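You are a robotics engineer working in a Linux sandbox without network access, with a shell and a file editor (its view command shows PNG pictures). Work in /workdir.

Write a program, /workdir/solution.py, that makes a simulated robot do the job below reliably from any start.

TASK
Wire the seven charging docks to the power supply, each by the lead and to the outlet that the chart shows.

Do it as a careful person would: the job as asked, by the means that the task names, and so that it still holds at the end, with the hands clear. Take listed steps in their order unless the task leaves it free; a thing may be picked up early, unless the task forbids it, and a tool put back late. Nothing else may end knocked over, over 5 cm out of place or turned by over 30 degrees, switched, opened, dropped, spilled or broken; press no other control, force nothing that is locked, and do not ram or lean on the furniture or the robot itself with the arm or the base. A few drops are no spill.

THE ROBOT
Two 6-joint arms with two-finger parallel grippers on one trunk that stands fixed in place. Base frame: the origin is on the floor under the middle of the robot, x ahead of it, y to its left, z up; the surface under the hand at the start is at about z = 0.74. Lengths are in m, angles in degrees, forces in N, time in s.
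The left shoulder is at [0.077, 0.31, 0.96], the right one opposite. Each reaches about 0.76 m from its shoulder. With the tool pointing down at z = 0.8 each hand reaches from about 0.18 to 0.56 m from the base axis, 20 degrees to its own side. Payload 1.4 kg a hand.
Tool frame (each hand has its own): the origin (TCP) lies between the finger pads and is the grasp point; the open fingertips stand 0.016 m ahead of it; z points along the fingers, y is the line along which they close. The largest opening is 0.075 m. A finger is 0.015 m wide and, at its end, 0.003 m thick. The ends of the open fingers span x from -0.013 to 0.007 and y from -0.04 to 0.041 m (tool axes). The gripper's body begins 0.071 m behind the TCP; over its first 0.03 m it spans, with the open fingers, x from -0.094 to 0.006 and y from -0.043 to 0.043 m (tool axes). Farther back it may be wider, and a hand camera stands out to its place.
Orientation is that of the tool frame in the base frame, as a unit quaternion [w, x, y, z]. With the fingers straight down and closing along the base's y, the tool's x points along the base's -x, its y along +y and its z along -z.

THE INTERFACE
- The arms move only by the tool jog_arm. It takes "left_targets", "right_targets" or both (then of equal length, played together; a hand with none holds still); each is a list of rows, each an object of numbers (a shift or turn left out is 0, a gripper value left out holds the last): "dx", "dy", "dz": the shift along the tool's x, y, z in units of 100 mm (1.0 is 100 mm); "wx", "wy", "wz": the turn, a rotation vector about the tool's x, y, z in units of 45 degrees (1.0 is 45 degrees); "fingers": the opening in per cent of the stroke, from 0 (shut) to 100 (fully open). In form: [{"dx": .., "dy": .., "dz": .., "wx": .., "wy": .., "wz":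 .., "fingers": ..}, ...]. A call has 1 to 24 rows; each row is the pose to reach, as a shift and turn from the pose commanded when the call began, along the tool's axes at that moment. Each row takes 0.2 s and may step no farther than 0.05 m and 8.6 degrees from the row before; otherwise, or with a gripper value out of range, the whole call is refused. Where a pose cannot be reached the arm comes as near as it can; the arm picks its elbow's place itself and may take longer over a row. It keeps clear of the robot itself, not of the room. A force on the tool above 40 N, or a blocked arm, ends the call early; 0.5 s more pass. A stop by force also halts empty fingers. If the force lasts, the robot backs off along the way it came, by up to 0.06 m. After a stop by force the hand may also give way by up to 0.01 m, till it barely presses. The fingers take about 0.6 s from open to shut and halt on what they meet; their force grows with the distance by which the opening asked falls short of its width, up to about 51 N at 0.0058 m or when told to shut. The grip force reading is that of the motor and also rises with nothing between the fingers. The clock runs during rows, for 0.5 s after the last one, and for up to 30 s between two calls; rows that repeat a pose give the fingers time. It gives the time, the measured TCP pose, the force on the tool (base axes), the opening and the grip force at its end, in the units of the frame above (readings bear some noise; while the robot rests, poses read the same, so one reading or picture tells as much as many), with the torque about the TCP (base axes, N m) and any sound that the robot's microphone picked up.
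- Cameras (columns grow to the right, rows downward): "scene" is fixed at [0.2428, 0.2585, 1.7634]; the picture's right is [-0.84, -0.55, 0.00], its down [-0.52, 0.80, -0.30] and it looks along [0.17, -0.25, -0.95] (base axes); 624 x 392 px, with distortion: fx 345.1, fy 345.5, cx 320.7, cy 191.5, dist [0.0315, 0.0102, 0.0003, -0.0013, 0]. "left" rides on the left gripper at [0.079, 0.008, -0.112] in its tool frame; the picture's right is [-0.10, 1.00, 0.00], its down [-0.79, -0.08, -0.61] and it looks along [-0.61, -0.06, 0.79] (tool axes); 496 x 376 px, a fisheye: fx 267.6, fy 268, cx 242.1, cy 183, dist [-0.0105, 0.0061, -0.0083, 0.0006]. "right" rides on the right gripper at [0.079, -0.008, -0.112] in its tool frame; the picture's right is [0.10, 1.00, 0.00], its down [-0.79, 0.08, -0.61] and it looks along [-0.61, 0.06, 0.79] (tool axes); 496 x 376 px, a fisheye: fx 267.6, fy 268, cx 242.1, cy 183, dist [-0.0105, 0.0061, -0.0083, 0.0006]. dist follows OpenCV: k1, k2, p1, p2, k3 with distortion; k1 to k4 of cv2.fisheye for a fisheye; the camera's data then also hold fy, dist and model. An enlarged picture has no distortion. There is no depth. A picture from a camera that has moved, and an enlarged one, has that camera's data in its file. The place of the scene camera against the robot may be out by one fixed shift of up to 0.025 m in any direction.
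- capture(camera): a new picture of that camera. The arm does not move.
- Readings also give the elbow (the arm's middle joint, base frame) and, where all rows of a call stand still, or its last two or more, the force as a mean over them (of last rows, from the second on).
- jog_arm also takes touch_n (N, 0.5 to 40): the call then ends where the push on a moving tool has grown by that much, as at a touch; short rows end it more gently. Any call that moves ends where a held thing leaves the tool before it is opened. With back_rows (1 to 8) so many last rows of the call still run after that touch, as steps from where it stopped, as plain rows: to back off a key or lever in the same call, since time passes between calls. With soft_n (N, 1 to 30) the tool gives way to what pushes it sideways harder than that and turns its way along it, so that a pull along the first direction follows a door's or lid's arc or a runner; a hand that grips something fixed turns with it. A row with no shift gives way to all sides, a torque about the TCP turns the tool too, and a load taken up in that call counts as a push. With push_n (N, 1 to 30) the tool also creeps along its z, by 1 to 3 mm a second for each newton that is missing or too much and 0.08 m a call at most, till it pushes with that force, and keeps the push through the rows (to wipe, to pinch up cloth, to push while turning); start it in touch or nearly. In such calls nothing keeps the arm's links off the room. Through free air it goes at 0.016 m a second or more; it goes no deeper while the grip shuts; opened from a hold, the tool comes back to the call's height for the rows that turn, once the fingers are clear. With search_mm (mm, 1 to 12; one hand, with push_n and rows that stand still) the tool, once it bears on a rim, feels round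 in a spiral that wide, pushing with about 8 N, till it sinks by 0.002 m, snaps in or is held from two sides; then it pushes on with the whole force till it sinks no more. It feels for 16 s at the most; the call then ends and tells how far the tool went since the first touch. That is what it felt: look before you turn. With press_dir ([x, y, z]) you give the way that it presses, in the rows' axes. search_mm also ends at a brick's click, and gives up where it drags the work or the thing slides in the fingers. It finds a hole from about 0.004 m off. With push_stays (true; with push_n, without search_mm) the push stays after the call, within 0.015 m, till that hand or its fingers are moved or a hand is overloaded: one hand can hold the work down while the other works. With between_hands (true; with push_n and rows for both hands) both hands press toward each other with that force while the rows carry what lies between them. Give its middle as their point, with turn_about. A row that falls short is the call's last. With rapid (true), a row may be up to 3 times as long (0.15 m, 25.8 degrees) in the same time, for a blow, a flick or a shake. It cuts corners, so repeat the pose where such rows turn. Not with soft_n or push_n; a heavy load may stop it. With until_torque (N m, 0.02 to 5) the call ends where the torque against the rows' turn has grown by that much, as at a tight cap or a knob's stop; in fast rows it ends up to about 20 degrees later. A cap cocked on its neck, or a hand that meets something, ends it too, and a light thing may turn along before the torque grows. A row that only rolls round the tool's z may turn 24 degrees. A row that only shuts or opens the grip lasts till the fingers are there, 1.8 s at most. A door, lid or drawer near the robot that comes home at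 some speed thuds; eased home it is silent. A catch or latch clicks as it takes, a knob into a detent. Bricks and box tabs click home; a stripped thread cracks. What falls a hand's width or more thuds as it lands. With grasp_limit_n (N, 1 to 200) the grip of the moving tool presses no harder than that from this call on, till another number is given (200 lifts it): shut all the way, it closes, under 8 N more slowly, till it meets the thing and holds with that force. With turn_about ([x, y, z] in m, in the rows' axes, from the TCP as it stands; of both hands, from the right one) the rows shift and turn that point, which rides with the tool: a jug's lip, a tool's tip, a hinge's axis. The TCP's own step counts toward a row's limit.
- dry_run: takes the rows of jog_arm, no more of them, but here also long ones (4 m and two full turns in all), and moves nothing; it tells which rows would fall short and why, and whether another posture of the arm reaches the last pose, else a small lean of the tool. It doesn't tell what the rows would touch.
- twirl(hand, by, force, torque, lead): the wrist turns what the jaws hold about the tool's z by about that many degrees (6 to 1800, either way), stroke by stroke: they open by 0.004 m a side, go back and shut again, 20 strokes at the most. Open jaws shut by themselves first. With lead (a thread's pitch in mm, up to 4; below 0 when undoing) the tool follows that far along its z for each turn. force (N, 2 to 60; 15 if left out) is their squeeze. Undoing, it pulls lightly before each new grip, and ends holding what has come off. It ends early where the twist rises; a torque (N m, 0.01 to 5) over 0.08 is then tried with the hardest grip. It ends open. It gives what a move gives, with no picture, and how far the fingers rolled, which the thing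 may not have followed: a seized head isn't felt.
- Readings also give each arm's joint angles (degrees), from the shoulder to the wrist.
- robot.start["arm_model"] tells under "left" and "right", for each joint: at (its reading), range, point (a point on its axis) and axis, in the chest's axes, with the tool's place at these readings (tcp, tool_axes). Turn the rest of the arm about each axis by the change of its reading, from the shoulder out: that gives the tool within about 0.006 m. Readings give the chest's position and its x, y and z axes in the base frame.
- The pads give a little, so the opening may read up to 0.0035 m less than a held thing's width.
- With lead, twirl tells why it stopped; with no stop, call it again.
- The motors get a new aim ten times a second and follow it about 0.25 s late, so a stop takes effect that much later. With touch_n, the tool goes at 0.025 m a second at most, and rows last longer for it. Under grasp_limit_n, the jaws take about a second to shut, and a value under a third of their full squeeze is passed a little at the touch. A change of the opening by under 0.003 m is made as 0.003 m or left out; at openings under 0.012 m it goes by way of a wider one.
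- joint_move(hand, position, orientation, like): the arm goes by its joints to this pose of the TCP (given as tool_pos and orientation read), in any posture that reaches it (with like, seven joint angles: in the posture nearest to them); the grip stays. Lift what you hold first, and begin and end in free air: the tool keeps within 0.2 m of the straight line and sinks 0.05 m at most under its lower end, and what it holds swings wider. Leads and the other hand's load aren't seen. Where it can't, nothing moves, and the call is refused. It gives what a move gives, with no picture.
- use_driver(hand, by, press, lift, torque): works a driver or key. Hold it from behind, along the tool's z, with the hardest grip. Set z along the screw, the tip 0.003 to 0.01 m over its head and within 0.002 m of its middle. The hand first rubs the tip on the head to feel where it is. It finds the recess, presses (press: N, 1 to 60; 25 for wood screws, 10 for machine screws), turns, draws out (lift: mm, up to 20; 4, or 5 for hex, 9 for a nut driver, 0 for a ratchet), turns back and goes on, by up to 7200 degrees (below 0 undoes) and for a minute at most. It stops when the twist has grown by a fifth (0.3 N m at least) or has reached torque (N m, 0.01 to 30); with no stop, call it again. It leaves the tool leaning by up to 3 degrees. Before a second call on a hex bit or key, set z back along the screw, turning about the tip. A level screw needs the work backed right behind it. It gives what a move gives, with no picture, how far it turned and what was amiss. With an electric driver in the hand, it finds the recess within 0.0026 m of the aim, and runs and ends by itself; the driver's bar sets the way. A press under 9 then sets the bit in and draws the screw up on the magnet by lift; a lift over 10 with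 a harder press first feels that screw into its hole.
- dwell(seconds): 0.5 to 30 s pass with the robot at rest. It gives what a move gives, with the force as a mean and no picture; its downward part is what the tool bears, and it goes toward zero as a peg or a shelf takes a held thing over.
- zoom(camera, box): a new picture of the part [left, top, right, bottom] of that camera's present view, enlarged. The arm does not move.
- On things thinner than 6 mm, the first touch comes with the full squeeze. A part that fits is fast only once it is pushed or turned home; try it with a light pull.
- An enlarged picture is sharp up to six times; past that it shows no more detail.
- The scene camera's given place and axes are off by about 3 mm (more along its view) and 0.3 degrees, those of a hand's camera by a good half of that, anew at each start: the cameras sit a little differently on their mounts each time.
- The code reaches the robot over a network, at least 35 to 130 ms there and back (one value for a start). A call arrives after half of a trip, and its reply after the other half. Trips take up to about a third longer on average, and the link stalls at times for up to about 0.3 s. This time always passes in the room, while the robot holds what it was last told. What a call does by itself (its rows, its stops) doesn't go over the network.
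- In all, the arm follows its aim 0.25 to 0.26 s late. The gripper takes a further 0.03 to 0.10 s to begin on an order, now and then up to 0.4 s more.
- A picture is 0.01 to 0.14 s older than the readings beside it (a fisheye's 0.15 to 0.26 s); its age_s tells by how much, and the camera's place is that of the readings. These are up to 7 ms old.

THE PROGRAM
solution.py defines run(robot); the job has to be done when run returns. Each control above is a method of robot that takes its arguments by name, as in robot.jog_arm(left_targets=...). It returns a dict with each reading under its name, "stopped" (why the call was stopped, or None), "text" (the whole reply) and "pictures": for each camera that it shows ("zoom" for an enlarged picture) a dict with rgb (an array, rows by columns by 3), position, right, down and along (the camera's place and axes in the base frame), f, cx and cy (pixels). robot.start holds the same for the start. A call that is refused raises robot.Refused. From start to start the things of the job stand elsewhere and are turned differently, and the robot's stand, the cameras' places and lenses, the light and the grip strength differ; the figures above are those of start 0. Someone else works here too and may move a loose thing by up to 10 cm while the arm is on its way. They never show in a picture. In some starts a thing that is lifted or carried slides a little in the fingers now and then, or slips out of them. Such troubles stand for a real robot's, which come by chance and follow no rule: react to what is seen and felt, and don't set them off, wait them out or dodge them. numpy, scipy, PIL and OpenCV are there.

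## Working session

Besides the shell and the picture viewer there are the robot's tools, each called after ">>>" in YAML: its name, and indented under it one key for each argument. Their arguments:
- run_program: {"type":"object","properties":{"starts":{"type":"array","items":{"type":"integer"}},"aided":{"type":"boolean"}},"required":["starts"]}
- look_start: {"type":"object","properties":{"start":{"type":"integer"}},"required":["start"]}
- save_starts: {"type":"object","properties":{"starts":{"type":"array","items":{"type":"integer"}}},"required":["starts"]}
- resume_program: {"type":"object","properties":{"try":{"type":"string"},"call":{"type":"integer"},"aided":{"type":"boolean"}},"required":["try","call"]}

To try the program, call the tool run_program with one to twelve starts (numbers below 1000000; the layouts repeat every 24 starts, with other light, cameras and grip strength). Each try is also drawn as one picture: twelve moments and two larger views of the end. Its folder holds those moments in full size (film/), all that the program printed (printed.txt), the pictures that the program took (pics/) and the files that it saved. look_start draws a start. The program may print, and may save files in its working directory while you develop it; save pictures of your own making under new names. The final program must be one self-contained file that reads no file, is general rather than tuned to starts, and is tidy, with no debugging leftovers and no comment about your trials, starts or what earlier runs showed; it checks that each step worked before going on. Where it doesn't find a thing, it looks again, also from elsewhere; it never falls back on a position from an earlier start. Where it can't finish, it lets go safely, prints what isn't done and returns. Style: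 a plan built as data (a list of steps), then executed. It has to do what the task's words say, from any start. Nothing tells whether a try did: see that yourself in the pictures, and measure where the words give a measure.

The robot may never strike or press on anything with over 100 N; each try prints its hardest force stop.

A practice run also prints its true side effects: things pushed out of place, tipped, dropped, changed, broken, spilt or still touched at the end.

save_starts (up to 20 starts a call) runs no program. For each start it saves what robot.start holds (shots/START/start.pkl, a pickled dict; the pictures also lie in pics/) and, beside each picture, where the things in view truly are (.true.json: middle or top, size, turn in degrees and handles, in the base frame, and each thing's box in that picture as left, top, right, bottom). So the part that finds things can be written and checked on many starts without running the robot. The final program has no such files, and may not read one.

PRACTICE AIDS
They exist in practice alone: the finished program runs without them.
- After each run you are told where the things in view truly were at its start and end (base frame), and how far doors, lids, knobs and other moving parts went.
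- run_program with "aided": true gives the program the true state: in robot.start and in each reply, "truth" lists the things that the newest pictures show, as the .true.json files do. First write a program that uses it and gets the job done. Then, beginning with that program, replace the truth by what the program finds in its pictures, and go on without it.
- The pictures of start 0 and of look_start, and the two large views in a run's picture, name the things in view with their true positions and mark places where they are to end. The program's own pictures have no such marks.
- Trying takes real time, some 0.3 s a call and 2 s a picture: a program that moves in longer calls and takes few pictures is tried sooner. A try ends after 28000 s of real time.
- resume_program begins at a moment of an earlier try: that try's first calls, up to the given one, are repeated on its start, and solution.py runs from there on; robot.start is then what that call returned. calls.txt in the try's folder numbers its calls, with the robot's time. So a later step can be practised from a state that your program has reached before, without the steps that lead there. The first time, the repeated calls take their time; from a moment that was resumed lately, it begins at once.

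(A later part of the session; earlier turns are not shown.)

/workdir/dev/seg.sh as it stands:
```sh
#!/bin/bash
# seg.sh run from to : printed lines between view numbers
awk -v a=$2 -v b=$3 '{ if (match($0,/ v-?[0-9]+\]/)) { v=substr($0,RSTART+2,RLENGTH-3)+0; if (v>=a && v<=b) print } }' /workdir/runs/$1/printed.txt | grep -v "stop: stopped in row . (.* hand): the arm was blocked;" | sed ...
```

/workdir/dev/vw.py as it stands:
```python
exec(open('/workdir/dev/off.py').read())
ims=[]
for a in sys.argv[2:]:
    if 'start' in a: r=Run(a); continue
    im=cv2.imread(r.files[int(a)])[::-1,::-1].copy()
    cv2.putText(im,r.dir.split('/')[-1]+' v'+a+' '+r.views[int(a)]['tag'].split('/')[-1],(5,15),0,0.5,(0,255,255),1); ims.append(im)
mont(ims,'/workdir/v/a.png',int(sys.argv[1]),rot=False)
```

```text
[c714 v139] shortfalls {'battery dock': [-0.2, -0.1], 'mister dock': [-0.0, -0.0], 'outlet 1': [0.0, 0.1], 'outlet 2': [-0.2, -0.1], 'outlet 3': [-0.1, -0.2], 'outlet 4': [-0.0, 0.1], 'outlet 5': [-0.0, 0.1], 'outlet 6': [0.2, 0.1], 'outlet 7': [-0.1, -0.1], 'pager dock': [-0.0], 'radio dock': [-0.1, -0.3], 'scanner dock': [0.4, 0.3], 'scrubber dock': [0.1, 0.0], 'torch dock': [-0.0]} set()
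[c714 v139] ===== finish ()
real time 1358 in calls 1286

start 92: the program ran to its end; ended at 1127 s after 772 calls; force stops 0; side effects: none; picture: runs/022_start92/film.png
truly, at the start (base frame, m): red lead middle [0.411, 0.076, 0.743]; red plug middle [0.519, 0.114, 0.747], turned 104.0 degrees; red plug middle [0.53, 0.07, 0.747], turned 104.0 degrees; blue lead middle [0.265, 0.03, 0.743]; blue plug middle [0.382, 0.037, 0.747], turned 82.0 degrees; blue plug middle [0.376, -0.008, 0.747], turned 82.0 degrees; yellow lead middle [0.294, -0.104, 0.743]; yellow plug middle [0.404, -0.064, 0.747], turned 98.0 degrees; yellow plug middle [0.41, -0.11, 0.747], turned 98.0 degrees; green lead middle [0.311, -0.18, 0.743]; green plug middle [0.425, -0.153, 0.747], turned 92.0 degrees; green plug middle [0.426, -0.199, 0.747], turned 92.0 degrees; white lead middle [0.271, -0.288, 0.745]; white plug middle [0.382, -0.246, 0.747], turned 101.0 degrees; white plug middle [0.387, -0.29, 0.748], turned 96.0 degrees; orange lead middle [0.312, -0.329, 0.743]
truly, at the end (base frame, m): red lead middle [0.427, 0.023, 0.767]; red plug middle [0.556, 0.01, 0.819], turned 90.0 degrees; red plug middle [0.481, -0.05, 0.764], turned 90.0 degrees; blue lead middle [0.425, -0.186, 0.799]; blue plug middle [0.556, -0.17, 0.819], turned 90.0 degrees; blue plug middle [0.481, -0.13, 0.764], turned 90.0 degrees; yellow lead middle [0.424, -0.235, 0.776]; yellow plug middle [0.556, -0.26, 0.819], turned 90.0 degrees; yellow plug middle [0.481, -0.29, 0.764], turned 90.0 degrees; green lead middle [0.437, 0.024, 0.777]; green plug middle [0.481, -0.09, 0.764], turned 89.0 degrees; green plug middle [0.555, 0.1, 0.819], turned 91.0 degrees; white lead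 middle [0.435, -0.084, 0.769]; white plug middle [0.481, -0.17, 0.764], turned 89.0 degrees; white plug middle [0.556, -0.08, 0.819], turned 90.0 degrees; orange lead middle [0.424, -0.366, 0.767]
3 -0.31  1.78] 0.0134 snap
[c712 v132] ===== connect ('scrubber dock',)
[c714 v133] survey right 208 blue(-112.4 215.8 -18.5 h42.9 p-2.3)
[c716 v134] crossing 20
[c716 v134] choice tug left 0.27 (-106.7 217.4 -18.5 h43.5 p-0.7) 1 place (-138.1 185.9 -22.7 h47.0 p0.0) hold (5.7 0.0 -9.4 h0.0 p27.0)
[c717 v134] tug blue (-140.0 150.0 -17.5 h60.0 p0.0)
[c721 v135] cable 5.0 0.6
[c724 v135] down 5.4 [ 3.93 -4.59  3.94]
[c725 v135] grip 0.0026
[c726 v135]   haul (-159.9 165.0 -14.1 h47.6 p-27.9) strain 0.3 0.0026
[c727 v135]   haul (-161.1 115.8 -18.9 h60.0 p-27.1) strain 0.4 0.0026
[c734 v136] survey right 150 blue(-141.5 154.5 -20.1 h65.8 p6.6)
[c736 v137] crossing 0
[c736 v137] choice insert right 0.00 (-137.2 156.3 -19.8 h62.5 p-2.0) 1 place (-137.2 156.3 -19.8 h62.5 p-2.0) hold (11.0 0.0 -11.0 h0.0 p0.0)
[c739 v138] hover (-137.4 160.5 -17.1 h62.2 p0.9) 1.00 (-138.7 157.6 -14.9 h62.5 p-1.3) 1.00 (-141.2 151.0 -10.3 h63.7 p-4.5) 0.65 (-137.8 159.7 -16.5 h62.3 p0.5) 1.00
[c741 v138] down 0.6 [-0.05 -0.8   0.59]
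[c742 v138] grip 0.0134
[c744 v139] held (10.4 -1.4 -11.0 h-0.3 p1.4) 0.88 heel [-7.78  1.33 -5.62] expected [-8.8   0.   -5.76] w 0.0134
[c744 v139] fit True draped False
[c745 v139]   haul (-164.7 112.3 79.8 h62.4 p0.2) strain 0.2 0.0134
[c746 v139]   haul (-103.0 75.8 78.9 h41.6 p-0.5) strain 0.0 0.0134
[c747 v139]   haul (-41.4 39.0 79.1 h21.1 p-1.1) strain 0.2 0.0134
[c748 v139]   haul (19.1 1.4 81.2 h0.3 p-1.3) strain 0.3 0.0134
[c749 v139]   haul (18.7 3.6 55.8 h0.6 p-1.4) strain 0.3 0.0134
[c752 v141] held (10.1 -1.4 -10.9 h0.0 p1.2) 0.94 heel [-7.43  1.38 -5.82] expected [-7.78  1.33 -5.62] w 0.0134
[c752 v141] socket True [ 0.   -0.25  0.02] tip [-13.85  -0.73   0.18] bias [-0.03  0.14 -0.46 -0.08  0.32  0.23] elbow 95
[c753 v141] near [-1.9   0.16 -0.48]
[c754 v141] poke [ 3.88 -0.33 -0.58]
[c755 v141]   push (4, 4) [ 5.92 -1.23  0.67] 0.0134 
[c756 v141]   push (8, 11, 11) [10.28 -2.31  2.12] 0.0134 
[c757 v141]   push (11, 15, 18, 20, 20) [18.1  -3.24  3.85] 0.0134 snap
[c761 v141] ===== check_all ()
[c771 v145] shortfalls {'battery dock': [0.2, -0.1], 'mister dock': [0.1, 0.1], 'outlet 1': [0.1, 0.1], 'outlet 2': [-0.2, 0.0], 'outlet 3': [-0.1, -0.1], 'outlet 4': [0.1, 0.4], 'outlet 5': [-0.2, -0.2], 'outlet 6': [-0.2, 0.1], 'outlet 7': [-0.1, -0.1], 'pager dock': [0.0], 'radio dock': [-0.8, -0.4], 'scanner dock': [0.5, 0.4], 'scrubber dock': [0.1, 0.1], 'torch dock': [0.4]} set()
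[c771 v145] ===== finish ()
real time 1472 in calls 1401

start 69: the program ran to its end; ended at 929 s after 615 calls; force stops 0; side effects: none; picture: runs/022_start69/film.png
truly, at the start (base frame, m): red lead middle [0.291, 0.261, 0.743]; red plug middle [0.4, 0.303, 0.747], turned 100.0 degrees; red plug middle [0.408, 0.258, 0.747], turned 100.0 degrees; blue lead middle [0.3, 0.182, 0.743]; blue plug middle [0.416, 0.202, 0.747], turned 89.0 degrees; blue plug middle [0.415, 0.156, 0.747], turned 89.0 degrees; yellow lead middle [0.275, 0.058, 0.743]; yellow plug middle [0.389, 0.084, 0.747], turned 92.0 degrees; yellow plug middle [0.391, 0.038, 0.747], turned 92.0 degrees; green lead middle [0.343, -0.013, 0.743]; green plug middle [0.458, 0.009, 0.747], turned 89.0 degrees; green plug middle [0.458, -0.037, 0.747], turned 89.0 degrees; white lead middle [0.258, -0.13, 0.743]; white plug middle [0.364, -0.08, 0.747], turned 104.0 degrees; white plug middle [0.375, -0.125, 0.747], turned 104.0 degrees; orange lead middle [0.343, -0.156, 0.748]
truly, at the end (base frame, m): red lead middle [0.423, 0.169, 0.769]; red plug middle [0.556, 0.16, 0.819], turned 90.0 degrees; red plug middle [0.481, 0.1, 0.764], turned 90.0 degrees; blue lead middle [0.454, -0.055, 0.784]; blue plug middle [0.481, 0.02, 0.764], turned 90.0 degrees; blue plug middle [0.556, -0.02, 0.819], turned 90.0 degrees; yellow lead middle [0.421, -0.086, 0.782]; yellow plug middle [0.556, -0.11, 0.819], turned 90.0 degrees; yellow plug middle [0.481, -0.14, 0.764], turned 90.0 degrees; green lead middle [0.437, 0.174, 0.776]; green plug middle [0.481, 0.06, 0.764], turned 90.0 degrees; green plug middle [0.556, 0.25, 0.819], turned 90.0 degrees; white lead middle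 [0.436, 0.065, 0.768]; white plug middle [0.481, -0.02, 0.764], turned 90.0 degrees; white plug middle [0.556, 0.07, 0.819], turned 90.0 degrees; orange lead middle [0.423, -0.216, 0.768]
-122.5 172.0 -19.0 h65.6 p-2.4) 1 place (-138.6 130.5 -22.7 h74.4 p0.0) hold (5.7 0.0 -9.4 h0.0 p27.0)
[c556 v118] tug blue (-155.0 110.0 -17.5 h60.0 p0.0)
[c559 v119] cable 0.0 0.76
[c562 v119] down 2.9 [ 1.51 -1.74  3.16]
[c563 v119] grip 0.0022
[c564 v119]   haul (-141.3 97.1 -11.9 h75.3 p-26.9) strain 0.1 0.0022
[c565 v119]   haul (-175.0 76.0 -20.5 h60.3 p-26.8) strain 0.2 0.0018
[c572 v120] survey right 110 blue(-187.1 120.4 -19.0 h110.2 p-0.4)
[c575 v121] crossing 0
[c575 v121] choice insert right 0.02 (-183.9 118.8 -19.8 h109.8 p1.4) 1 place (-183.9 118.8 -19.8 h109.8 p1.4) hold (11.2 0.0 -12.2 h0.0 p-6.0)
[c579 v122] hover (-186.8 126.6 -15.7 h110.4 p1.7) 1.00 (-186.0 124.7 -14.7 h110.5 p0.6) 1.00 (-184.7 121.7 -13.1 h110.6 p-1.1) 1.00 (-186.4 125.8 -15.3 h110.5 p1.1) 1.00
[c581 v122] down -0.0 [-1.19 -1.06 -0.03]
[c582 v122] grip 0.0133
[c584 v123] held (14.5 -1.8 -11.7 h-0.1 p-4.6) 0.96 heel [-11.28   1.8   -6.06] expected [-8.48  0.   -5.69] w 0.0133
[c584 v123] fit True draped False
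[c585 v123]   haul (-168.3 69.6 81.3 h110.8 p5.4) strain 0.6 0.0133
[c586 v123]   haul (-105.6 50.1 81.0 h73.8 p4.9) strain 0.4 0.0133
[c587 v123]   haul (-43.8 28.2 79.5 h37.0 p4.7) strain 0.2 0.0133
[c588 v123]   haul (14.4 2.4 80.2 h0.3 p4.5) strain 0.3 0.0133
[c589 v123]   haul (12.4 1.2 52.8 h-0.2 p4.1) strain 0.7 0.0133
[c592 v125] held (14.7 -1.8 -11.8 h-0.1 p-4.2) 0.89 heel [-11.46   1.79  -5.93] expected [-11.28   1.8   -6.06] w 0.0133
[c592 v125] socket True [-0.   -0.79  1.48] tip [-12.7    1.97   0.98] bias [ 0.01 -0.23 -0.12 -0.51  0.15 -0.12] elbow 74
[c594 v125] near [-4.28  0.01  0.22]
[c595 v125] poke [5.91 0.03 0.11]
[c596 v125]   push (4, 4) [ 7.67 -0.3   1.08] 0.0133 
[c597 v125]   push (8, 11, 11) [11.24 -1.3   2.05] 0.0133 
[c598 v125]   push (11, 15, 18, 20, 20) [16.73 -2.88  3.51] 0.0133 
[c599 v125]   stop: stopped in row 7 (right hand): the arm was blocked; the commanded pose is now the measured one
[c599 v125]   push (12, 18, 23, 26, 26) [16.72 -0.43  2.11] 0.0133 snap
[c603 v125] ===== check_all ()
[c614 v129] shortfalls {'battery dock': [-0.0, -0.1], 'mister dock': [0.1, -0.0], 'outlet 1': [0.0, 0.1], 'outlet 2': [-0.1, 0.0], 'outlet 3': [-0.1, 0.0], 'outlet 4': [-0.1, -0.2], 'outlet 5': [0.0, 0.1], 'outlet 6': [-0.1, 0.1], 'outlet 7': [0.0, -0.1], 'pager dock': [-0.0], 'radio dock': [-0.5, -0.4], 'scanner dock': [0.4, 0.2], 'scrubber dock': [0.1, 0.2], 'torch dock': [0.1]} set()
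[c614 v129] ===== finish ()
real time 1204 in calls 1144

start 70: the program ran to its end; ended at 1093 s after 726 calls; force stops 0; side effects: none; picture: runs/022_start70/film.png
truly, at the start (base frame, m): red lead middle [0.395, 0.156, 0.743]; red plug middle [0.497, 0.215, 0.747], turned 108.0 degrees; red plug middle [0.512, 0.171, 0.747], turned 108.0 degrees; blue lead middle [0.28, 0.086, 0.744]; blue plug middle [0.383, 0.142, 0.748], turned 107.0 degrees; blue plug middle [0.396, 0.097, 0.747], turned 107.0 degrees; yellow lead middle [0.349, 0.072, 0.748]; yellow plug middle [0.465, 0.08, 0.747], turned 82.0 degrees; yellow plug middle [0.458, 0.035, 0.747], turned 81.0 degrees; green lead middle [0.307, -0.013, 0.743]; green plug middle [0.422, -0.038, 0.747], turned 67.0 degrees; green plug middle [0.404, -0.08, 0.747], turned 67.0 degrees; white lead middle [0.335, -0.205, 0.743]; white plug middle [0.428, -0.133, 0.747], turned 117.0 degrees; white plug middle [0.448, -0.174, 0.747], turned 117.0 degrees; orange lead middle [0.396, -0.329, 0.744]
truly, at the end (base frame, m): red lead middle [0.421, 0.114, 0.768]; red plug middle [0.556, 0.11, 0.819], turned 90.0 degrees; red plug middle [0.481, 0.05, 0.764], turned 90.0 degrees; blue lead middle [0.424, -0.085, 0.801]; blue plug middle [0.556, -0.07, 0.819], turned 90.0 degrees; blue plug middle [0.481, -0.03, 0.764], turned 90.0 degrees; yellow lead middle [0.422, -0.141, 0.772]; yellow plug middle [0.556, -0.16, 0.819], turned 89.0 degrees; yellow plug middle [0.481, -0.19, 0.764], turned 90.0 degrees; green lead middle [0.437, 0.125, 0.777]; green plug middle [0.481, 0.01, 0.764], turned 90.0 degrees; green plug middle [0.556, 0.2, 0.819], turned 90.0 degrees; white lead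 middle [0.436, 0.015, 0.769]; white plug middle [0.481, -0.07, 0.764], turned 90.0 degrees; white plug middle [0.556, 0.02, 0.819], turned 90.0 degrees; orange lead middle [0.423, -0.266, 0.767]
 v130] hover (-119.7 206.8 -16.9 h6.0 p0.6) 1.00 (-122.4 206.4 -15.0 h6.1 p-1.3) 1.00 (-127.1 205.6 -11.6 h6.5 p-4.6) 0.91 (-121.2 206.6 -15.9 h6.0 p-0.4) 1.00
[c672 v130] down 12.2 [ 0.59  4.75 10.57]
[c673 v130] grip 0.0019
[c673 v130] TROUBLE the fingers missed the blue plug
[c679 v130] ===== connect ('scrubber dock',)
[c682 v131] survey left 204 blue(-114.8 219.4 -19.7 h51.4 p-2.7)
[c684 v132] crossing 0
[c684 v132] choice insert right 0.15 (-114.7 221.7 -19.2 h52.9 p-3.5) 1 place (-114.7 221.7 -19.2 h52.9 p-3.5) hold (14.2 0.0 -12.5 h0.0 p-6.0)
[c688 v133] hover (-114.3 227.1 -15.8 h52.8 p-0.2) 1.00 (-115.9 224.6 -14.0 h53.0 p-1.8) 1.00 (-119.2 219.5 -10.4 h53.4 p-5.1) 0.70 (-114.8 226.3 -15.2 h52.9 p-0.5) 1.00
[c690 v133] down 1.0 [-0.97 -2.11  0.99]
[c691 v133] grip 0.0133
[c693 v134] held (14.1 -0.6 -14.0 h-1.6 p-4.1) 0.8 heel [-11.06   0.29  -3.67] expected [-10.56   0.    -3.58] w 0.0134
[c693 v134] fit True draped False
[c694 v134]   haul (-145.4 179.0 82.6 h52.8 p4.8) strain 0.3 0.0135
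[c695 v134]   haul (-107.7 136.1 82.5 h40.5 p4.3) strain 0.4 0.0135
[c696 v134]   haul (-64.7 93.0 84.6 h27.5 p4.6) strain 0.4 0.0135
[c697 v134]   haul (-23.9 46.2 83.6 h14.4 p4.6) strain 0.1 0.0135
[c698 v134]   haul (14.6 1.0 83.1 h1.7 p4.0) strain 0.4 0.0135
[c699 v134]   haul (14.2 0.5 56.7 h1.6 p4.1) strain 0.1 0.0135
[c702 v136] held (13.7 -0.4 -13.8 h-0.9 p-4.1) 0.84 heel [-10.65   0.27  -3.8 ] expected [-11.06   0.29  -3.67] w 0.0135
[c702 v136] socket True [-0.   -0.41  0.58] tip [-12.15   0.36   0.49] bias [ 0.01 -0.11 -0.25 -0.03  0.22  0.06] elbow 81
[c705 v136] near [-5.49 -0.05  0.16]
[c706 v136] poke [ 4.41  0.22 -0.76]
[c707 v136]   push (4, 4) [6.08 0.08 0.24] 0.0135 
[c708 v136]   push (8, 11, 11) [10.36 -0.25  0.75] 0.0135 
[c709 v136]   push (11, 15, 18, 20, 20) [15.37 -0.6   2.24] 0.0135 
[c710 v136]   stop: stopped in row 7 (right hand): the arm was blocked; the commanded pose is now the measured one
[c710 v136]   push (12, 18, 23, 26, 26) [15.05 -0.16  0.56] 0.0135 snap
[c714 v136] ===== check_all ()
[c725 v140] shortfalls {'battery dock': [0.0, 0.0], 'mister dock': [0.2, 0.1], 'outlet 1': [0.1, 0.1], 'outlet 2': [-0.1, -0.1], 'outlet 3': [-0.1, -0.2], 'outlet 4': [-0.0, 0.2], 'outlet 5': [0.1, -0.0], 'outlet 6': [-0.2, 0.1], 'outlet 7': [-0.1, -0.1], 'pager dock': [-0.1], 'radio dock': [-0.5, -0.1], 'scanner dock': [0.4, 0.2], 'scrubber dock': [0.1, 0.2], 'torch dock': [0.1]} set()
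[c725 v140] ===== finish ()
real time 1420 in calls 1353

start 95: the program ran to its end; ended at 1019 s after 668 calls; force stops 0; side effects: none; picture: runs/022_start95/film.png
truly, at the start (base frame, m): red lead middle [0.387, 0.275, 0.743]; red plug middle [0.502, 0.295, 0.747], turned 89.0 degrees; red plug middle [0.501, 0.249, 0.747], turned 89.0 degrees; blue lead middle [0.359, 0.122, 0.748]; blue plug middle [0.454, 0.188, 0.747], turned 113.0 degrees; blue plug middle [0.472, 0.147, 0.747], turned 113.0 degrees; yellow lead middle [0.299, 0.15, 0.743]; yellow plug middle [0.407, 0.105, 0.747], turned 56.0 degrees; yellow plug middle [0.381, 0.067, 0.747], turned 56.0 degrees; green lead middle [0.345, 0.036, 0.743]; green plug middle [0.465, 0.047, 0.747], turned 74.0 degrees; green plug middle [0.452, 0.003, 0.747], turned 74.0 degrees; white lead middle [0.349, -0.122, 0.743]; white plug middle [0.451, -0.065, 0.747], turned 108.0 degrees; white plug middle [0.465, -0.108, 0.747], turned 108.0 degrees; orange lead middle [0.355, -0.211, 0.743]
truly, at the end (base frame, m): red lead middle [0.422, 0.167, 0.768]; red plug middle [0.556, 0.16, 0.819], turned 90.0 degrees; red plug middle [0.481, 0.1, 0.764], turned 90.0 degrees; blue lead middle [0.45, -0.049, 0.79]; blue plug middle [0.481, 0.02, 0.764], turned 91.0 degrees; blue plug middle [0.556, -0.02, 0.819], turned 90.0 degrees; yellow lead middle [0.427, -0.082, 0.77]; yellow plug middle [0.556, -0.11, 0.819], turned 90.0 degrees; yellow plug middle [0.481, -0.14, 0.764], turned 90.0 degrees; green lead middle [0.438, 0.172, 0.778]; green plug middle [0.481, 0.06, 0.764], turned 90.0 degrees; green plug middle [0.556, 0.25, 0.819], turned 90.0 degrees; white lead middle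 [0.433, 0.065, 0.774]; white plug middle [0.481, -0.02, 0.764], turned 90.0 degrees; white plug middle [0.556, 0.07, 0.819], turned 90.0 degrees; orange lead middle [0.424, -0.216, 0.768]
 [20.09  2.34  2.64] 0.0136 snap
[c603 v124] ===== connect ('scrubber dock',)
[c605 v125] survey left 215 blue(-139.1 215.1 -18.1 h71.9 p3.5)
[c607 v126] crossing 10
[c607 v126] choice tug left 0.27 (-137.0 213.1 -20.1 h67.2 p-3.4) 1 place (-153.1 171.7 -22.7 h72.5 p0.0) hold (5.7 0.0 -9.4 h0.0 p27.0)
[c607 v126] tug blue (-155.0 150.0 -17.5 h60.0 p0.0)
[c610 v127] cable -1.5 0.69
[c613 v127] down 3.9 [ 3.62 -0.59  3.75]
[c614 v127] grip 0.0017
[c615 v127]   haul (-151.8 138.2 -11.4 h73.1 p-27.0) strain 0.6 0.0017
[c616 v127]   haul (-176.0 115.3 -19.4 h60.2 p-26.9) strain 0.1 0.0017
[c622 v128] survey left 150 blue(-180.6 153.2 -19.3 h103.9 p-3.8)
[c624 v129] crossing 0
[c624 v129] choice insert right 0.00 (-181.6 151.3 -20.5 h105.2 p1.8) 1 place (-181.6 151.3 -20.5 h105.2 p1.8) hold (11.0 0.0 -11.0 h0.0 p0.0)
[c628 v130] hover (-178.5 158.3 -16.1 h106.2 p2.6) 1.00 (-177.9 156.0 -14.7 h106.1 p1.0) 1.00 (-177.8 155.0 -11.7 h106.6 p2.5) 0.37 (-177.9 156.2 -14.8 h106.2 p1.1) 1.00
[c632 v130] down 1.0 [0.76 0.08 0.95]
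[c633 v130] grip 0.0136
[c635 v131] held (9.5 -0.4 -11.0 h-0.1 p-0.7) 0.94 heel [-6.67  0.42 -5.92] expected [-6.94  0.   -4.85] w 0.0136
[c635 v131] fit True draped False
[c636 v131]   haul (-161.5 104.7 79.9 h106.0 p1.7) strain 0.3 0.0136
[c637 v131]   haul (-99.3 73.9 80.4 h71.0 p1.3) strain 0.1 0.0136
[c638 v131]   haul (-36.9 38.4 81.1 h35.3 p0.9) strain 0.1 0.0136
[c639 v131]   haul (18.0 0.5 80.4 h0.1 p0.6) strain 0.2 0.0136
[c640 v131]   haul (18.7 0.7 55.4 h0.0 p0.4) strain 0.6 0.0136
[c643 v133] held (8.4 -0.5 -10.4 h0.2 p-1.4) 0.85 heel [-5.39  0.49 -6.56] expected [-6.67  0.42 -5.92] w 0.0136
[c643 v133] socket True [ 0.   -0.61  1.36] tip [-13.66   0.93  -1.32] bias [-0.   -0.15  0.07 -0.51  0.16  0.04] elbow 68
[c649 v133] near [-5.03  0.12  0.31]
[c650 v133] poke [ 5.58 -0.52 -0.14]
[c651 v133]   push (4, 4) [6.98 0.01 0.83] 0.0136 
[c652 v133]   push (8, 11, 11) [11.76 -1.38  1.51] 0.0136 
[c653 v133]   push (11, 15, 18, 20, 20) [21.   -2.83  2.85] 0.0136 snap
[c657 v133] ===== check_all ()
[c667 v137] shortfalls {'battery dock': [0.0, 0.1], 'mister dock': [0.0, 0.1], 'outlet 1': [0.1, 0.1], 'outlet 2': [-0.1, -0.0], 'outlet 3': [-0.1, -0.1], 'outlet 4': [0.1, 0.0], 'outlet 5': [-0.1, 0.1], 'outlet 6': [-0.2, 0.0], 'outlet 7': [-0.0, -0.1], 'pager dock': [-0.1], 'radio dock': [-0.4, -0.4], 'scanner dock': [0.4, 0.2], 'scrubber dock': [-0.1, 0.3], 'torch dock': [0.1]} set()
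[c667 v137] ===== finish ()
real time 1292 in calls 1227
```

```bash
cd /workdir; dev/sum.sh 022; ls shots | tr '\n' ' '; ls shots/3 shots/3/pics; ls runs/022_start59 runs/022_start59/film | head -30
```

```text
## 022_start59 MODE B
 back:blue@19+put+put+put+put back:yellow@35+tug+put o1@43~. radio@49~. back:blue@55 back:yellow@56 o2@57. torch@63+tug. back:blue@74+tug+put back:yellow@82 o4@83. scanner@89~. back:purple@95+put+put+put+put o6@111. pager@117. o5@123. battery@129. o7@135. mister@141. o3@147. scrubber@153+put. check_all:@163
## 022_start61 MODE B
 back:blue@19+put+put back:yellow@28+put o1@33+DRAW~. radio@39~. back:blue@45 back:yellow@46 o2@47.. torch@54. back:blue@60 back:yellow@61 o4@62. scanner@68. back:purple@74+put+put o6@83. pager@89. o5@95+DRAW. battery@101. o7@107+DRAW+put. mister@117.[v123 yellow did not snap into mister dock] mister@123 o3@126+tug.. scrubber@136. check_all:@142 reseat:o5 np.float6@146
## 022_start62 MODE B
 back:blue@19+put+put back:yellow@28+put+put o1@37~. radio@43~. back:blue@49+put back:yellow@54 o2@55. torch@61. back:blue@67 back:yellow@68 o4@69. scanner@75~. back:purple@81+put+put+wide+put o6@94. pager@100. o5@106. battery@112+tug. o7@121. mister@127+tug. o3@136. scrubber@142. check_all:@154
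## 022_start64 MODE B
 back:blue@19+put back:yellow@24+put+put o1@33~.. radio@40~. back:blue@46 back:yellow@47 o2@48. torch@54+put. back:blue@64 back:yellow@65 o4@66. scanner@72~. back:purple@78+put o6@83. pager@89. o5@95. battery@101. o7@107. mister@113. o3@119+tug. scrubber@128+tug. check_all:@137
## 022_start66 MODE B
 back:blue@19+put back:yellow@24+put+put o1@33~. radio@39~. back:blue@45 back:yellow@46 o2@47. torch@53. back:blue@59 back:yellow@60 o4@61. scanner@67. back:purple@73+put o6@78. pager@84. o5@90. battery@96. o7@102+put. mister@112+put. o3@122. scrubber@128.. check_all:@135
## 022_start69 MODE B
 back:blue@19+put back:yellow@24+put o1@29~. radio@35~. back:blue@41 back:yellow@42 o2@43. torch@49. back:blue@55 back:yellow@56 o4@57. scanner@63~. back:purple@69 o6@70. pager@76. o5@82. battery@88. o7@94+put. mister@104. o3@110. scrubber@116+tug. check_all:@125
## 022_start70 MODE B
 back:blue@19+tug+put back:yellow@27+put+put o1@36~. radio@42~. back:blue@48 back:yellow@49 o2@50. torch@56. back:blue@62 back:yellow@63 o4@64. scanner@70~.. back:purple@77+put o6@82. pager@88. o5@94. battery@100. o7@106. mister@112+tug. o3@121. scrubber@127[v130 fingers missed blue] scrubber@130. check_all:@136
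## 022_start84 MODE B
 back:blue@19+put back:yellow@24+put o1@29~. radio@35~. back:blue@41 back:yellow@42 o2@43. torch@49. back:blue@55 back:yellow@56 o4@57. scanner@64~. back:purple@70+put o6@75. pager@81. o5@87. battery@93. o7@99. mister@105. o3@111. scrubber@117+tug. check_all:@126
## 022_start87 MODE B
 back:blue@19+put+put+put back:yellow@32+put o1@37~. radio@43~. back:blue@49 back:yellow@50 o2@51. torch@57. back:blue@63 back:yellow@64 o4@65. scanner@73~. back:purple@88+put o6@93. pager@99. o5@105+DRAW. battery@111. o7@117. mister@123. o3@129. scrubber@135. check_all:@141
## 022_start89 MODE B
 back:blue@19+put+put back:yellow@28+put+put+put o1@41~. radio@47. back:blue@53 back:yellow@54 o2@55. torch@61. back:blue@67 back:yellow@68 o4@69. scanner@75~. back:purple@81+put+put+put o6@94. pager@100. o5@106. battery@112. o7@118. mister@124. o3@130. scrubber@136+tug. check_all:@145
## 022_start92 MODE B
 back:blue@15 back:yellow@16+put o1@21~. radio@27[v31 red sits badly in fingers] radio@31~. back:blue@37 back:yellow@38 o2@39. torch@45+put.....[v59 green does not go into torch dock] torch@59. back:blue@70 back:yellow@71 o4@72. scanner@79~. back:purple@85+put o6@90. pager@96. o5@102. battery@108. o7@114. mister@120. o3@126. scrubber@132+tug. check_all:@141
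## 022_start95 MODE B
 back:blue@19+put+put back:yellow@28+put o1@33~. radio@39~. back:blue@45 back:yellow@46 o2@47. torch@53. back:blue@59 back:yellow@60 o4@61. scanner@67. back:purple@73+put+put o6@82. pager@88. o5@94. battery@100. o7@106. mister@112. o3@118. scrubber@124+tug. check_all:@133
0 1 10 11 12 13 14 15 16 17 18 19 2 20 21 22 23 3 4 5 6 7 8 9 shots/3:
pics
start.pkl

shots/3/pics:
000_left.json
000_left.png
000_left.true.json
000_right.json
000_right.png
000_right.true.json
000_scene.json
000_scene.png
000_scene.true.json
runs/022_start59:
calls.txt
film
film.png
log.pkl
pics
printed.txt
solution.py

runs/022_start59/film:
00_0s.png
01_46s.png
02_82s.png
03_138s.png
04_196s.png
05_308s.png
06_427s.png
07_620s.png
08_723s.png
09_892s.png
10_1043s.png
11_1261s.png
```

View /workdir/runs/022_start61/film.png

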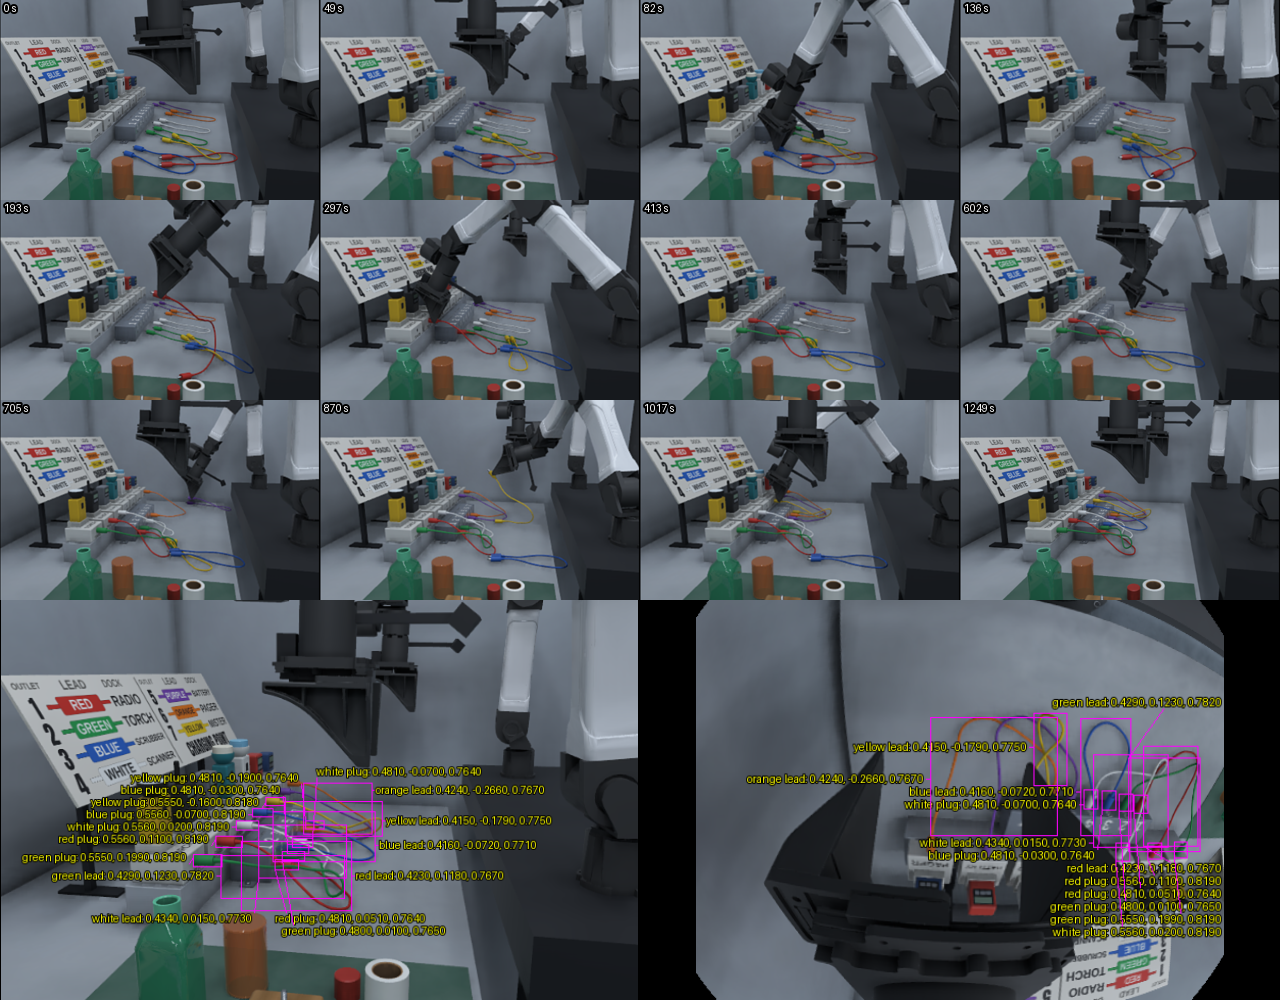

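```bash
cd /workdir; python3 - <<'P'
import glob,cv2,numpy as np
ims=[]
for d in sorted(glob.glob('runs/02[12]_*'),key=lambda d:int(d.split('start')[1])%24):
    im=cv2.imread(d+'/film.png')[660:830,0:270].copy()
    cv2.putText(im,str(int(d.split('start')[1])%24),(200,14),0,0.5,(0,255,255),1); ims.append(im)
cv2.imwrite('v/b.png',np.vstack([np.hstack(ims[k:k+6]) for k in range(0,24,6)]))
P
dev/seg.sh 022_start61 120 126 150 | grep -v haul; python3 - <<'P'
import pickle
L=pickle.load(open('/workdir/runs/022_start61/log.pkl','rb'))
print([(i,c[2].get('heard')) for i,c in enumerate(L['calls']) if c[2].get('heard')])
P
```

```text
[c629 v120] hover (-112.7 -66.8 -17.5 h-21.0 p-0.1) 1.00 (-115.3 -66.0 -15.6 h-20.9 p-2.0) 1.00 (-120.3 -64.5 -11.9 h-20.4 p-5.7) 0.80 (-113.8 -66.5 -
[c632 v120] down -0.1 [-2.35 0.21 -0.12]
[c633 v120] grip 0.0136
[c635 v121] held (16.3 0.6 -9.7 h0.7 p6.6) 0.64 heel [-14.24 -0.47 -5.5 ] expected [-9.66 0. -5.52] w 0.0136
[c635 v121] fit True draped False
[c643 v123] held (16.7 0.4 -9.9 h0.7 p5.7) 0.8 heel [-14.49 -0.17 -5.55] expected [-14.24 -0.47 -5.5 ] w 0.0133
[c643 v123] socket True [-0. -0.59 0.5 ] tip [-13.09 -0.25 -0.05] bias [-0.15 -0.03 -0.2 -0.34 0.07 -0.18] elbow 79
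[c645 v123] near [-2.36 0.54 -0.16]
[c646 v123] poke [-1.58 -0.51 -0.33]
[c647 v123] push (4, 4) [ 1.15 -0.59 2.41] 0.0133 
[c648 v123] push (8, 11, 11) [ 5.16 -0.06 3.16] 0.0133 
[c649 v123] push (11, 15, 18, 20, 20) [ 9.24 -0.32 4.2 ] 0.0136 
[c650 v123] push (12, 18, 23, 26, 26) [ 5.09 -0.89 3.76] 0.0136 
[c652 v123] push (0, 0) [1.11 1.87 1.89] 0.0136 
[c653 v123] stop: stopped in row 10 (right hand): the arm was blocked; the commanded pose is now the measured one
[c653 v123] push (10, 18, 24, 28, 31, 31) [ 6.81 -1.03 4.74] 0.0136 
[c657 v123] TROUBLE the yellow plug did not snap into mister dock
[c657 v123] ===== connect ('mister dock',)
[c659 v124] shortfalls {'battery dock': [-0.0], 'mister dock': [5.1], 'outlet 4': [-0.1], 'outlet 5': [1.0], 'outlet 6': [-0.1], 'outlet 7': [-0.2]} s
[c666 v126] hover (57.2 -90.4 54.6 h-0.5 p2.1) 1.00 (52.7 -90.6 57.7 h-0.2 p-1.2) 0.94 (53.7 -90.5 66.0 h1.2 p0.5) 0.33
[c669 v126] down -2.2 [-2.11 -0.11 -2.17]
[c670 v126] grip 0.0136
[c671 v126] push (4, 4) [7.54 0.53 0.39] 0.0136 
[c672 v126] push (8, 11, 11) [9.85 0.53 1.01] 0.0136 
[c673 v126] push (11, 15, 18, 20, 20) [8.61 0.53 0.43] 0.0136 
[c675 v126] push (12, 18, 23, 26, 26) [12.97 0.5 2.38] 0.0136 snap
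[c679 v126] ===== connect ('outlet 3',)
[(157, 'snap'), (195, 'snap'), (240, 'snap'), (272, 'snap'), (308, 'snap'), (344, 'snap'), (425, 'snap'), (458, 'snap'), (506, 'snap'), (536, 'snap'), (617, 'snap'), (674, 'snap'), (743, 'snap'), (777, 'snap')]
```

View /workdir/v/b.png

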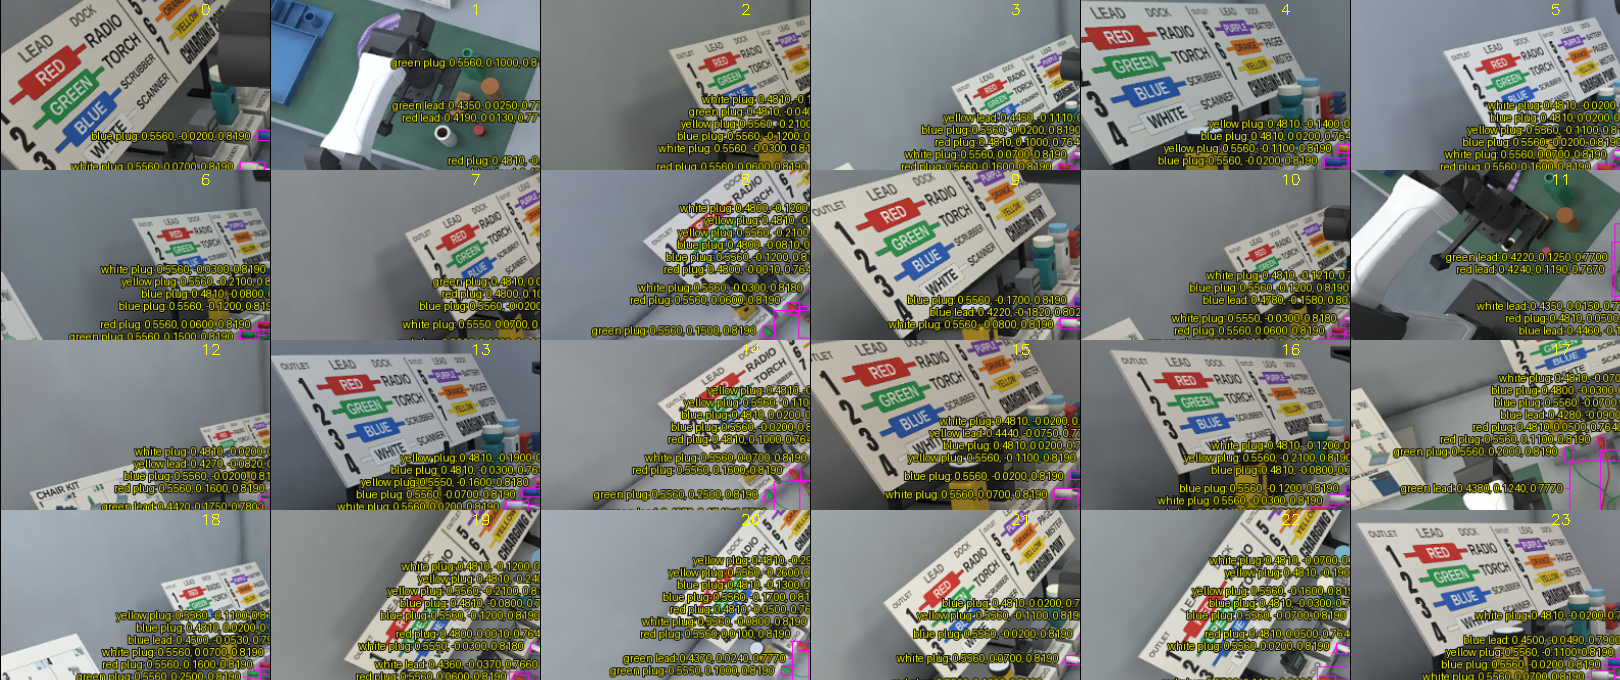

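```bash
cd /workdir; python3 - <<'P'
import glob,cv2,numpy as np
ims=[]
for d in sorted(glob.glob('runs/02[12]_*'),key=lambda d:int(d.split('start')[1])%24):
    best=None
    for f in sorted(glob.glob(d+'/film/*'))[:1]:
        im=cv2.imread(f)
    h=cv2.cvtColor(im,cv2.COLOR_BGR2HSV)
    # the chart: bright, near red+green+blue patches
    k=np.ones((41,41),np.float32)
    def m(lo,hi): return cv2.filter2D(((h[...,0]>=lo)&(h[...,0]<=hi)&(h[...,1]>120)&(h[...,2]>70)).astype(np.float32),-1,k)
    s=np.minimum.reduce([m(0,4)+m(176,180),m(60,80),m(103,117)]); y,x=np.unravel_index(s.argmax(),s.shape)
    P=cv2.copyMakeBorder(im,200,200,200,200,0)[y+200-100:y+200+90,x+200-70:x+200+190].copy()
    cv2.putText(P,str(int(d.split('start')[1])%24),(5,14),0,0.5,(0,255,255),1); ims.append(P)
print(im.shape)
cv2.imwrite('v/b.png',np.vstack([np.hstack(ims[k:k+6]) for k in range(0,24,6)]))
P
```

```text
(400, 640, 3)
```

View /workdir/v/b.png

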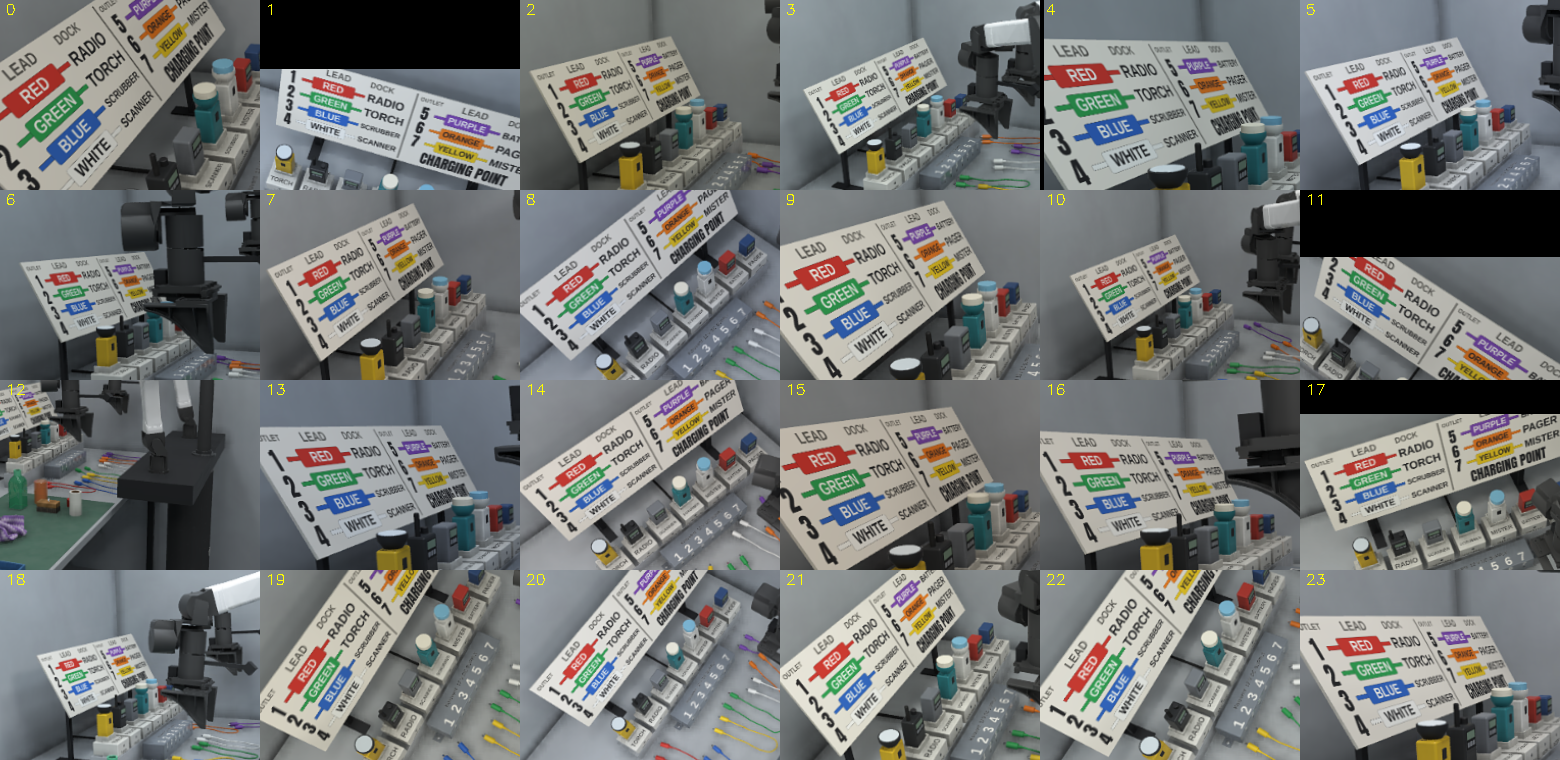

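```bash
cd /workdir; dev/seg.sh 022_start92 52 66 130 | grep -v haul | head -70; python3 dev/vw.py 3 022_start92 53 55 56 59 63 65
```

```text
[c226 v52] hover (-25.9 22.0 -17.2 h-13.4 p0.6) 1.00 (-28.9 22.8 -15.4 h-13.5 p-1.2) 1.00 (-35.4 24.6 -11.5 h-13.7 p-4.8) 0.69 (-2
[c229 v52] down 2.9 [ 1.87 -1.56 -0.4 ]
[c230 v52] grip 0.0134
[c232 v53] held (14.1 5.6 -11.4 h0.6 p-4.2) 0.93 heel [-10.86 -5.48 -6.31] expected [-8.56 0. -5.76] w 0.0134
[c232 v53] fit True draped False
[c241 v55] held (13.7 5.6 -11.3 h0.2 p-4.7) 0.89 heel [-10.43 -5.56 -6.45] expected [-10.86 -5.48 -6.31] w 0.0133
[c241 v55] socket False [ 0. 0. -0.6] tip [-11.69 0.13 1.89] bias [-0.06 -0.21 -0.4 0.19 0.12 -0.11] elbow 89
[c246 v55] near [-5.17 0.03 0.56]
[c247 v55] poke [ 2.36 0.31 -1.84]
[c248 v55] push (4, 4) [ 3.71 0.86 -0.69] 0.0133 
[c249 v55] push (8, 11, 11) [5.77 1.72 0.48] 0.0133 
[c250 v55] push (11, 15, 18, 20, 20) [ 4.08 0.67 -0.37] 0.0133 
[c252 v55] push (12, 18, 23, 26, 26) [4.92 0.96 0.52] 0.0133 
[c254 v55] push (0, 0) [-12.96 3.24 -10.95] 0.0133 
[c256 v56] held (13.8 5.6 -11.3 h0.2 p-4.9) 0.93 heel [-10.46 -5.55 -6.45] expected [-10.86 -5.48 -6.31] w 0.0133
[c256 v56] socket True [-0. 5.8 -2.84] tip [-13.69 -4.81 0.72] bias [ 0.08 -0.13 -0.65 0.35 0.27 0.05] elbow 89
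[c259 v56] near [-5.95 -0.04 0.37]
[c260 v56] poke [ 2.33 -1.16 -2.8 ]
[c261 v56] push (4, 4) [ 3.78 -0.91 -1.94] 0.0133 
[c262 v56] push (8, 11, 11) [ 2.56 -1.59 -3.28] 0.0133 
[c264 v56] push (11, 15, 18, 20, 20) [ 4.24 -0.89 -1.93] 0.0133 
[c266 v56] push (12, 18, 23, 26, 26) [ 4.23 -0.78 -1.84] 0.0133 
[c268 v56] push (0, 0) [-13.09 2.1 -10.83] 0.0133 
[c270 v57] held (13.7 5.6 -11.3 h0.2 p-5.0) 0.85 heel [-10.41 -5.55 -6.46] expected [-10.86 -5.48 -6.31] w 0.0133
[c270 v57] socket False [0. 0. 1.] tip [-13.54 -0.14 -1.4 ] bias [ 0.05 -0.15 -0.22 -0.08 0.33 0.07] elbow 89
[c273 v57] near [-5.91 0.45 -0.44]
[c274 v57] poke [ 2.44 0.31 -2.76]
[c275 v57] push (4, 4) [ 3.63 0.3 -0.7 ] 0.0133 
[c276 v57] push (8, 11, 11) [5.89 1.44 0.57] 0.0133 
[c277 v57] push (11, 15, 18, 20, 20) [ 4.18 0.37 -0.37] 0.0133 
[c279 v57] push (12, 18, 23, 26, 26) [5.12 0.65 0.79] 0.0133 
[c281 v57] push (0, 0) [-12.17 2.91 -11.19] 0.0133 
[c283 v58] held (13.7 5.6 -11.3 h0.2 p-5.1) 0.93 heel [-10.38 -5.55 -6.49] expected [-10.86 -5.48 -6.31] w 0.0133
[c283 v58] socket False [ 0. 2. -1.] tip [-12.24 -1.9 0.54] bias [ 0.05 -0.17 -0.19 -0.14 0.16 -0.06] elbow 90
[c288 v58] near [-5.01 0.55 -0.22]
[c289 v58] poke [ 2.44 0.06 -3.46]
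[c290 v58] push (4, 4) [ 3.5 0.15 -2.26] 0.0133 
[c291 v58] push (8, 11, 11) [ 5.37 1.13 -0.83] 0.0133 
[c292 v58] push (11, 15, 18, 20, 20) [ 3.88 -0.34 -1.85] 0.0133 
[c294 v58] push (12, 18, 23, 26, 26) [ 4.62 -0.49 -1.19] 0.0133 
[c296 v58] push (0, 0) [-13.89 3.26 -11.25] 0.0133 
[c298 v59] held (13.7 5.6 -11.3 h0.2 p-5.2) 0.85 heel [-10.38 -5.54 -6.49] expected [-10.86 -5.48 -6.31] w 0.0133
[c298 v59] socket True [-0. 3.74 -2.13] tip [-14.8 -4.38 0.76] bias [-0.02 -0.11 -0.29 0.06 0.15 -0.05] elbow 90
[c302 v59] near [-6.55 -0.25 -0.6 ]
[c303 v59] poke [ 2.56 -1.95 -4.29]
[c304 v59] push (4, 4) [ 3.76 -1.75 -3.08] 0.0133 
[c305 v59] push (8, 11, 11) [ 5.52 -0.84 -1.83] 0.0133 
[c306 v59] push (11, 15, 18, 20, 20) [ 4.64 -2.14 -2.38] 0.0133 
[c308 v59] push (12, 18, 23, 26, 26) [ 4.34 -2.27 -2.2 ] 0.0133 
[c310 v59] push (0, 0) [-13.13 1.93 -11.95] 0.0133 
[c311 v59] TROUBLE the green plug does not go into torch dock
[c316 v59] ===== connect ('torch dock',)
[c318 v60] shortfalls {'outlet 1': [0.0], 'outlet 2': [-0.0], 'radio dock': [0.0], 'torch dock': []} {'torch dock'}
[c322 v61] survey right 60
[c324 v62] survey right 60
[c329 v64] survey left 270 green(-116.1 268.1 -19.5 h49.7 p-2.1)
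[c331 v65] crossing 0
[c331 v65] choice insert left 0.10 (-117.6 271.6 -20.1 h49.0 p-4.1) 1 place (-117.6 271.6 -20.1 h49.0 p-4.1) hold (9.0 0.0 -14.5 h
[c334 v66] hover (-118.5 276.2 -18.6 h48.1 p-2.6) 0.95 (-121.5 272.8 -15.2 h48.6 p-5.0) 0.94 (-125.7 268.0 -10.4 h49.2 p-8.0) 0.75
[c336 v66] down 0.6 [-1.43 -0.27 0.65]
[c337 v66] grip 0.0136
```

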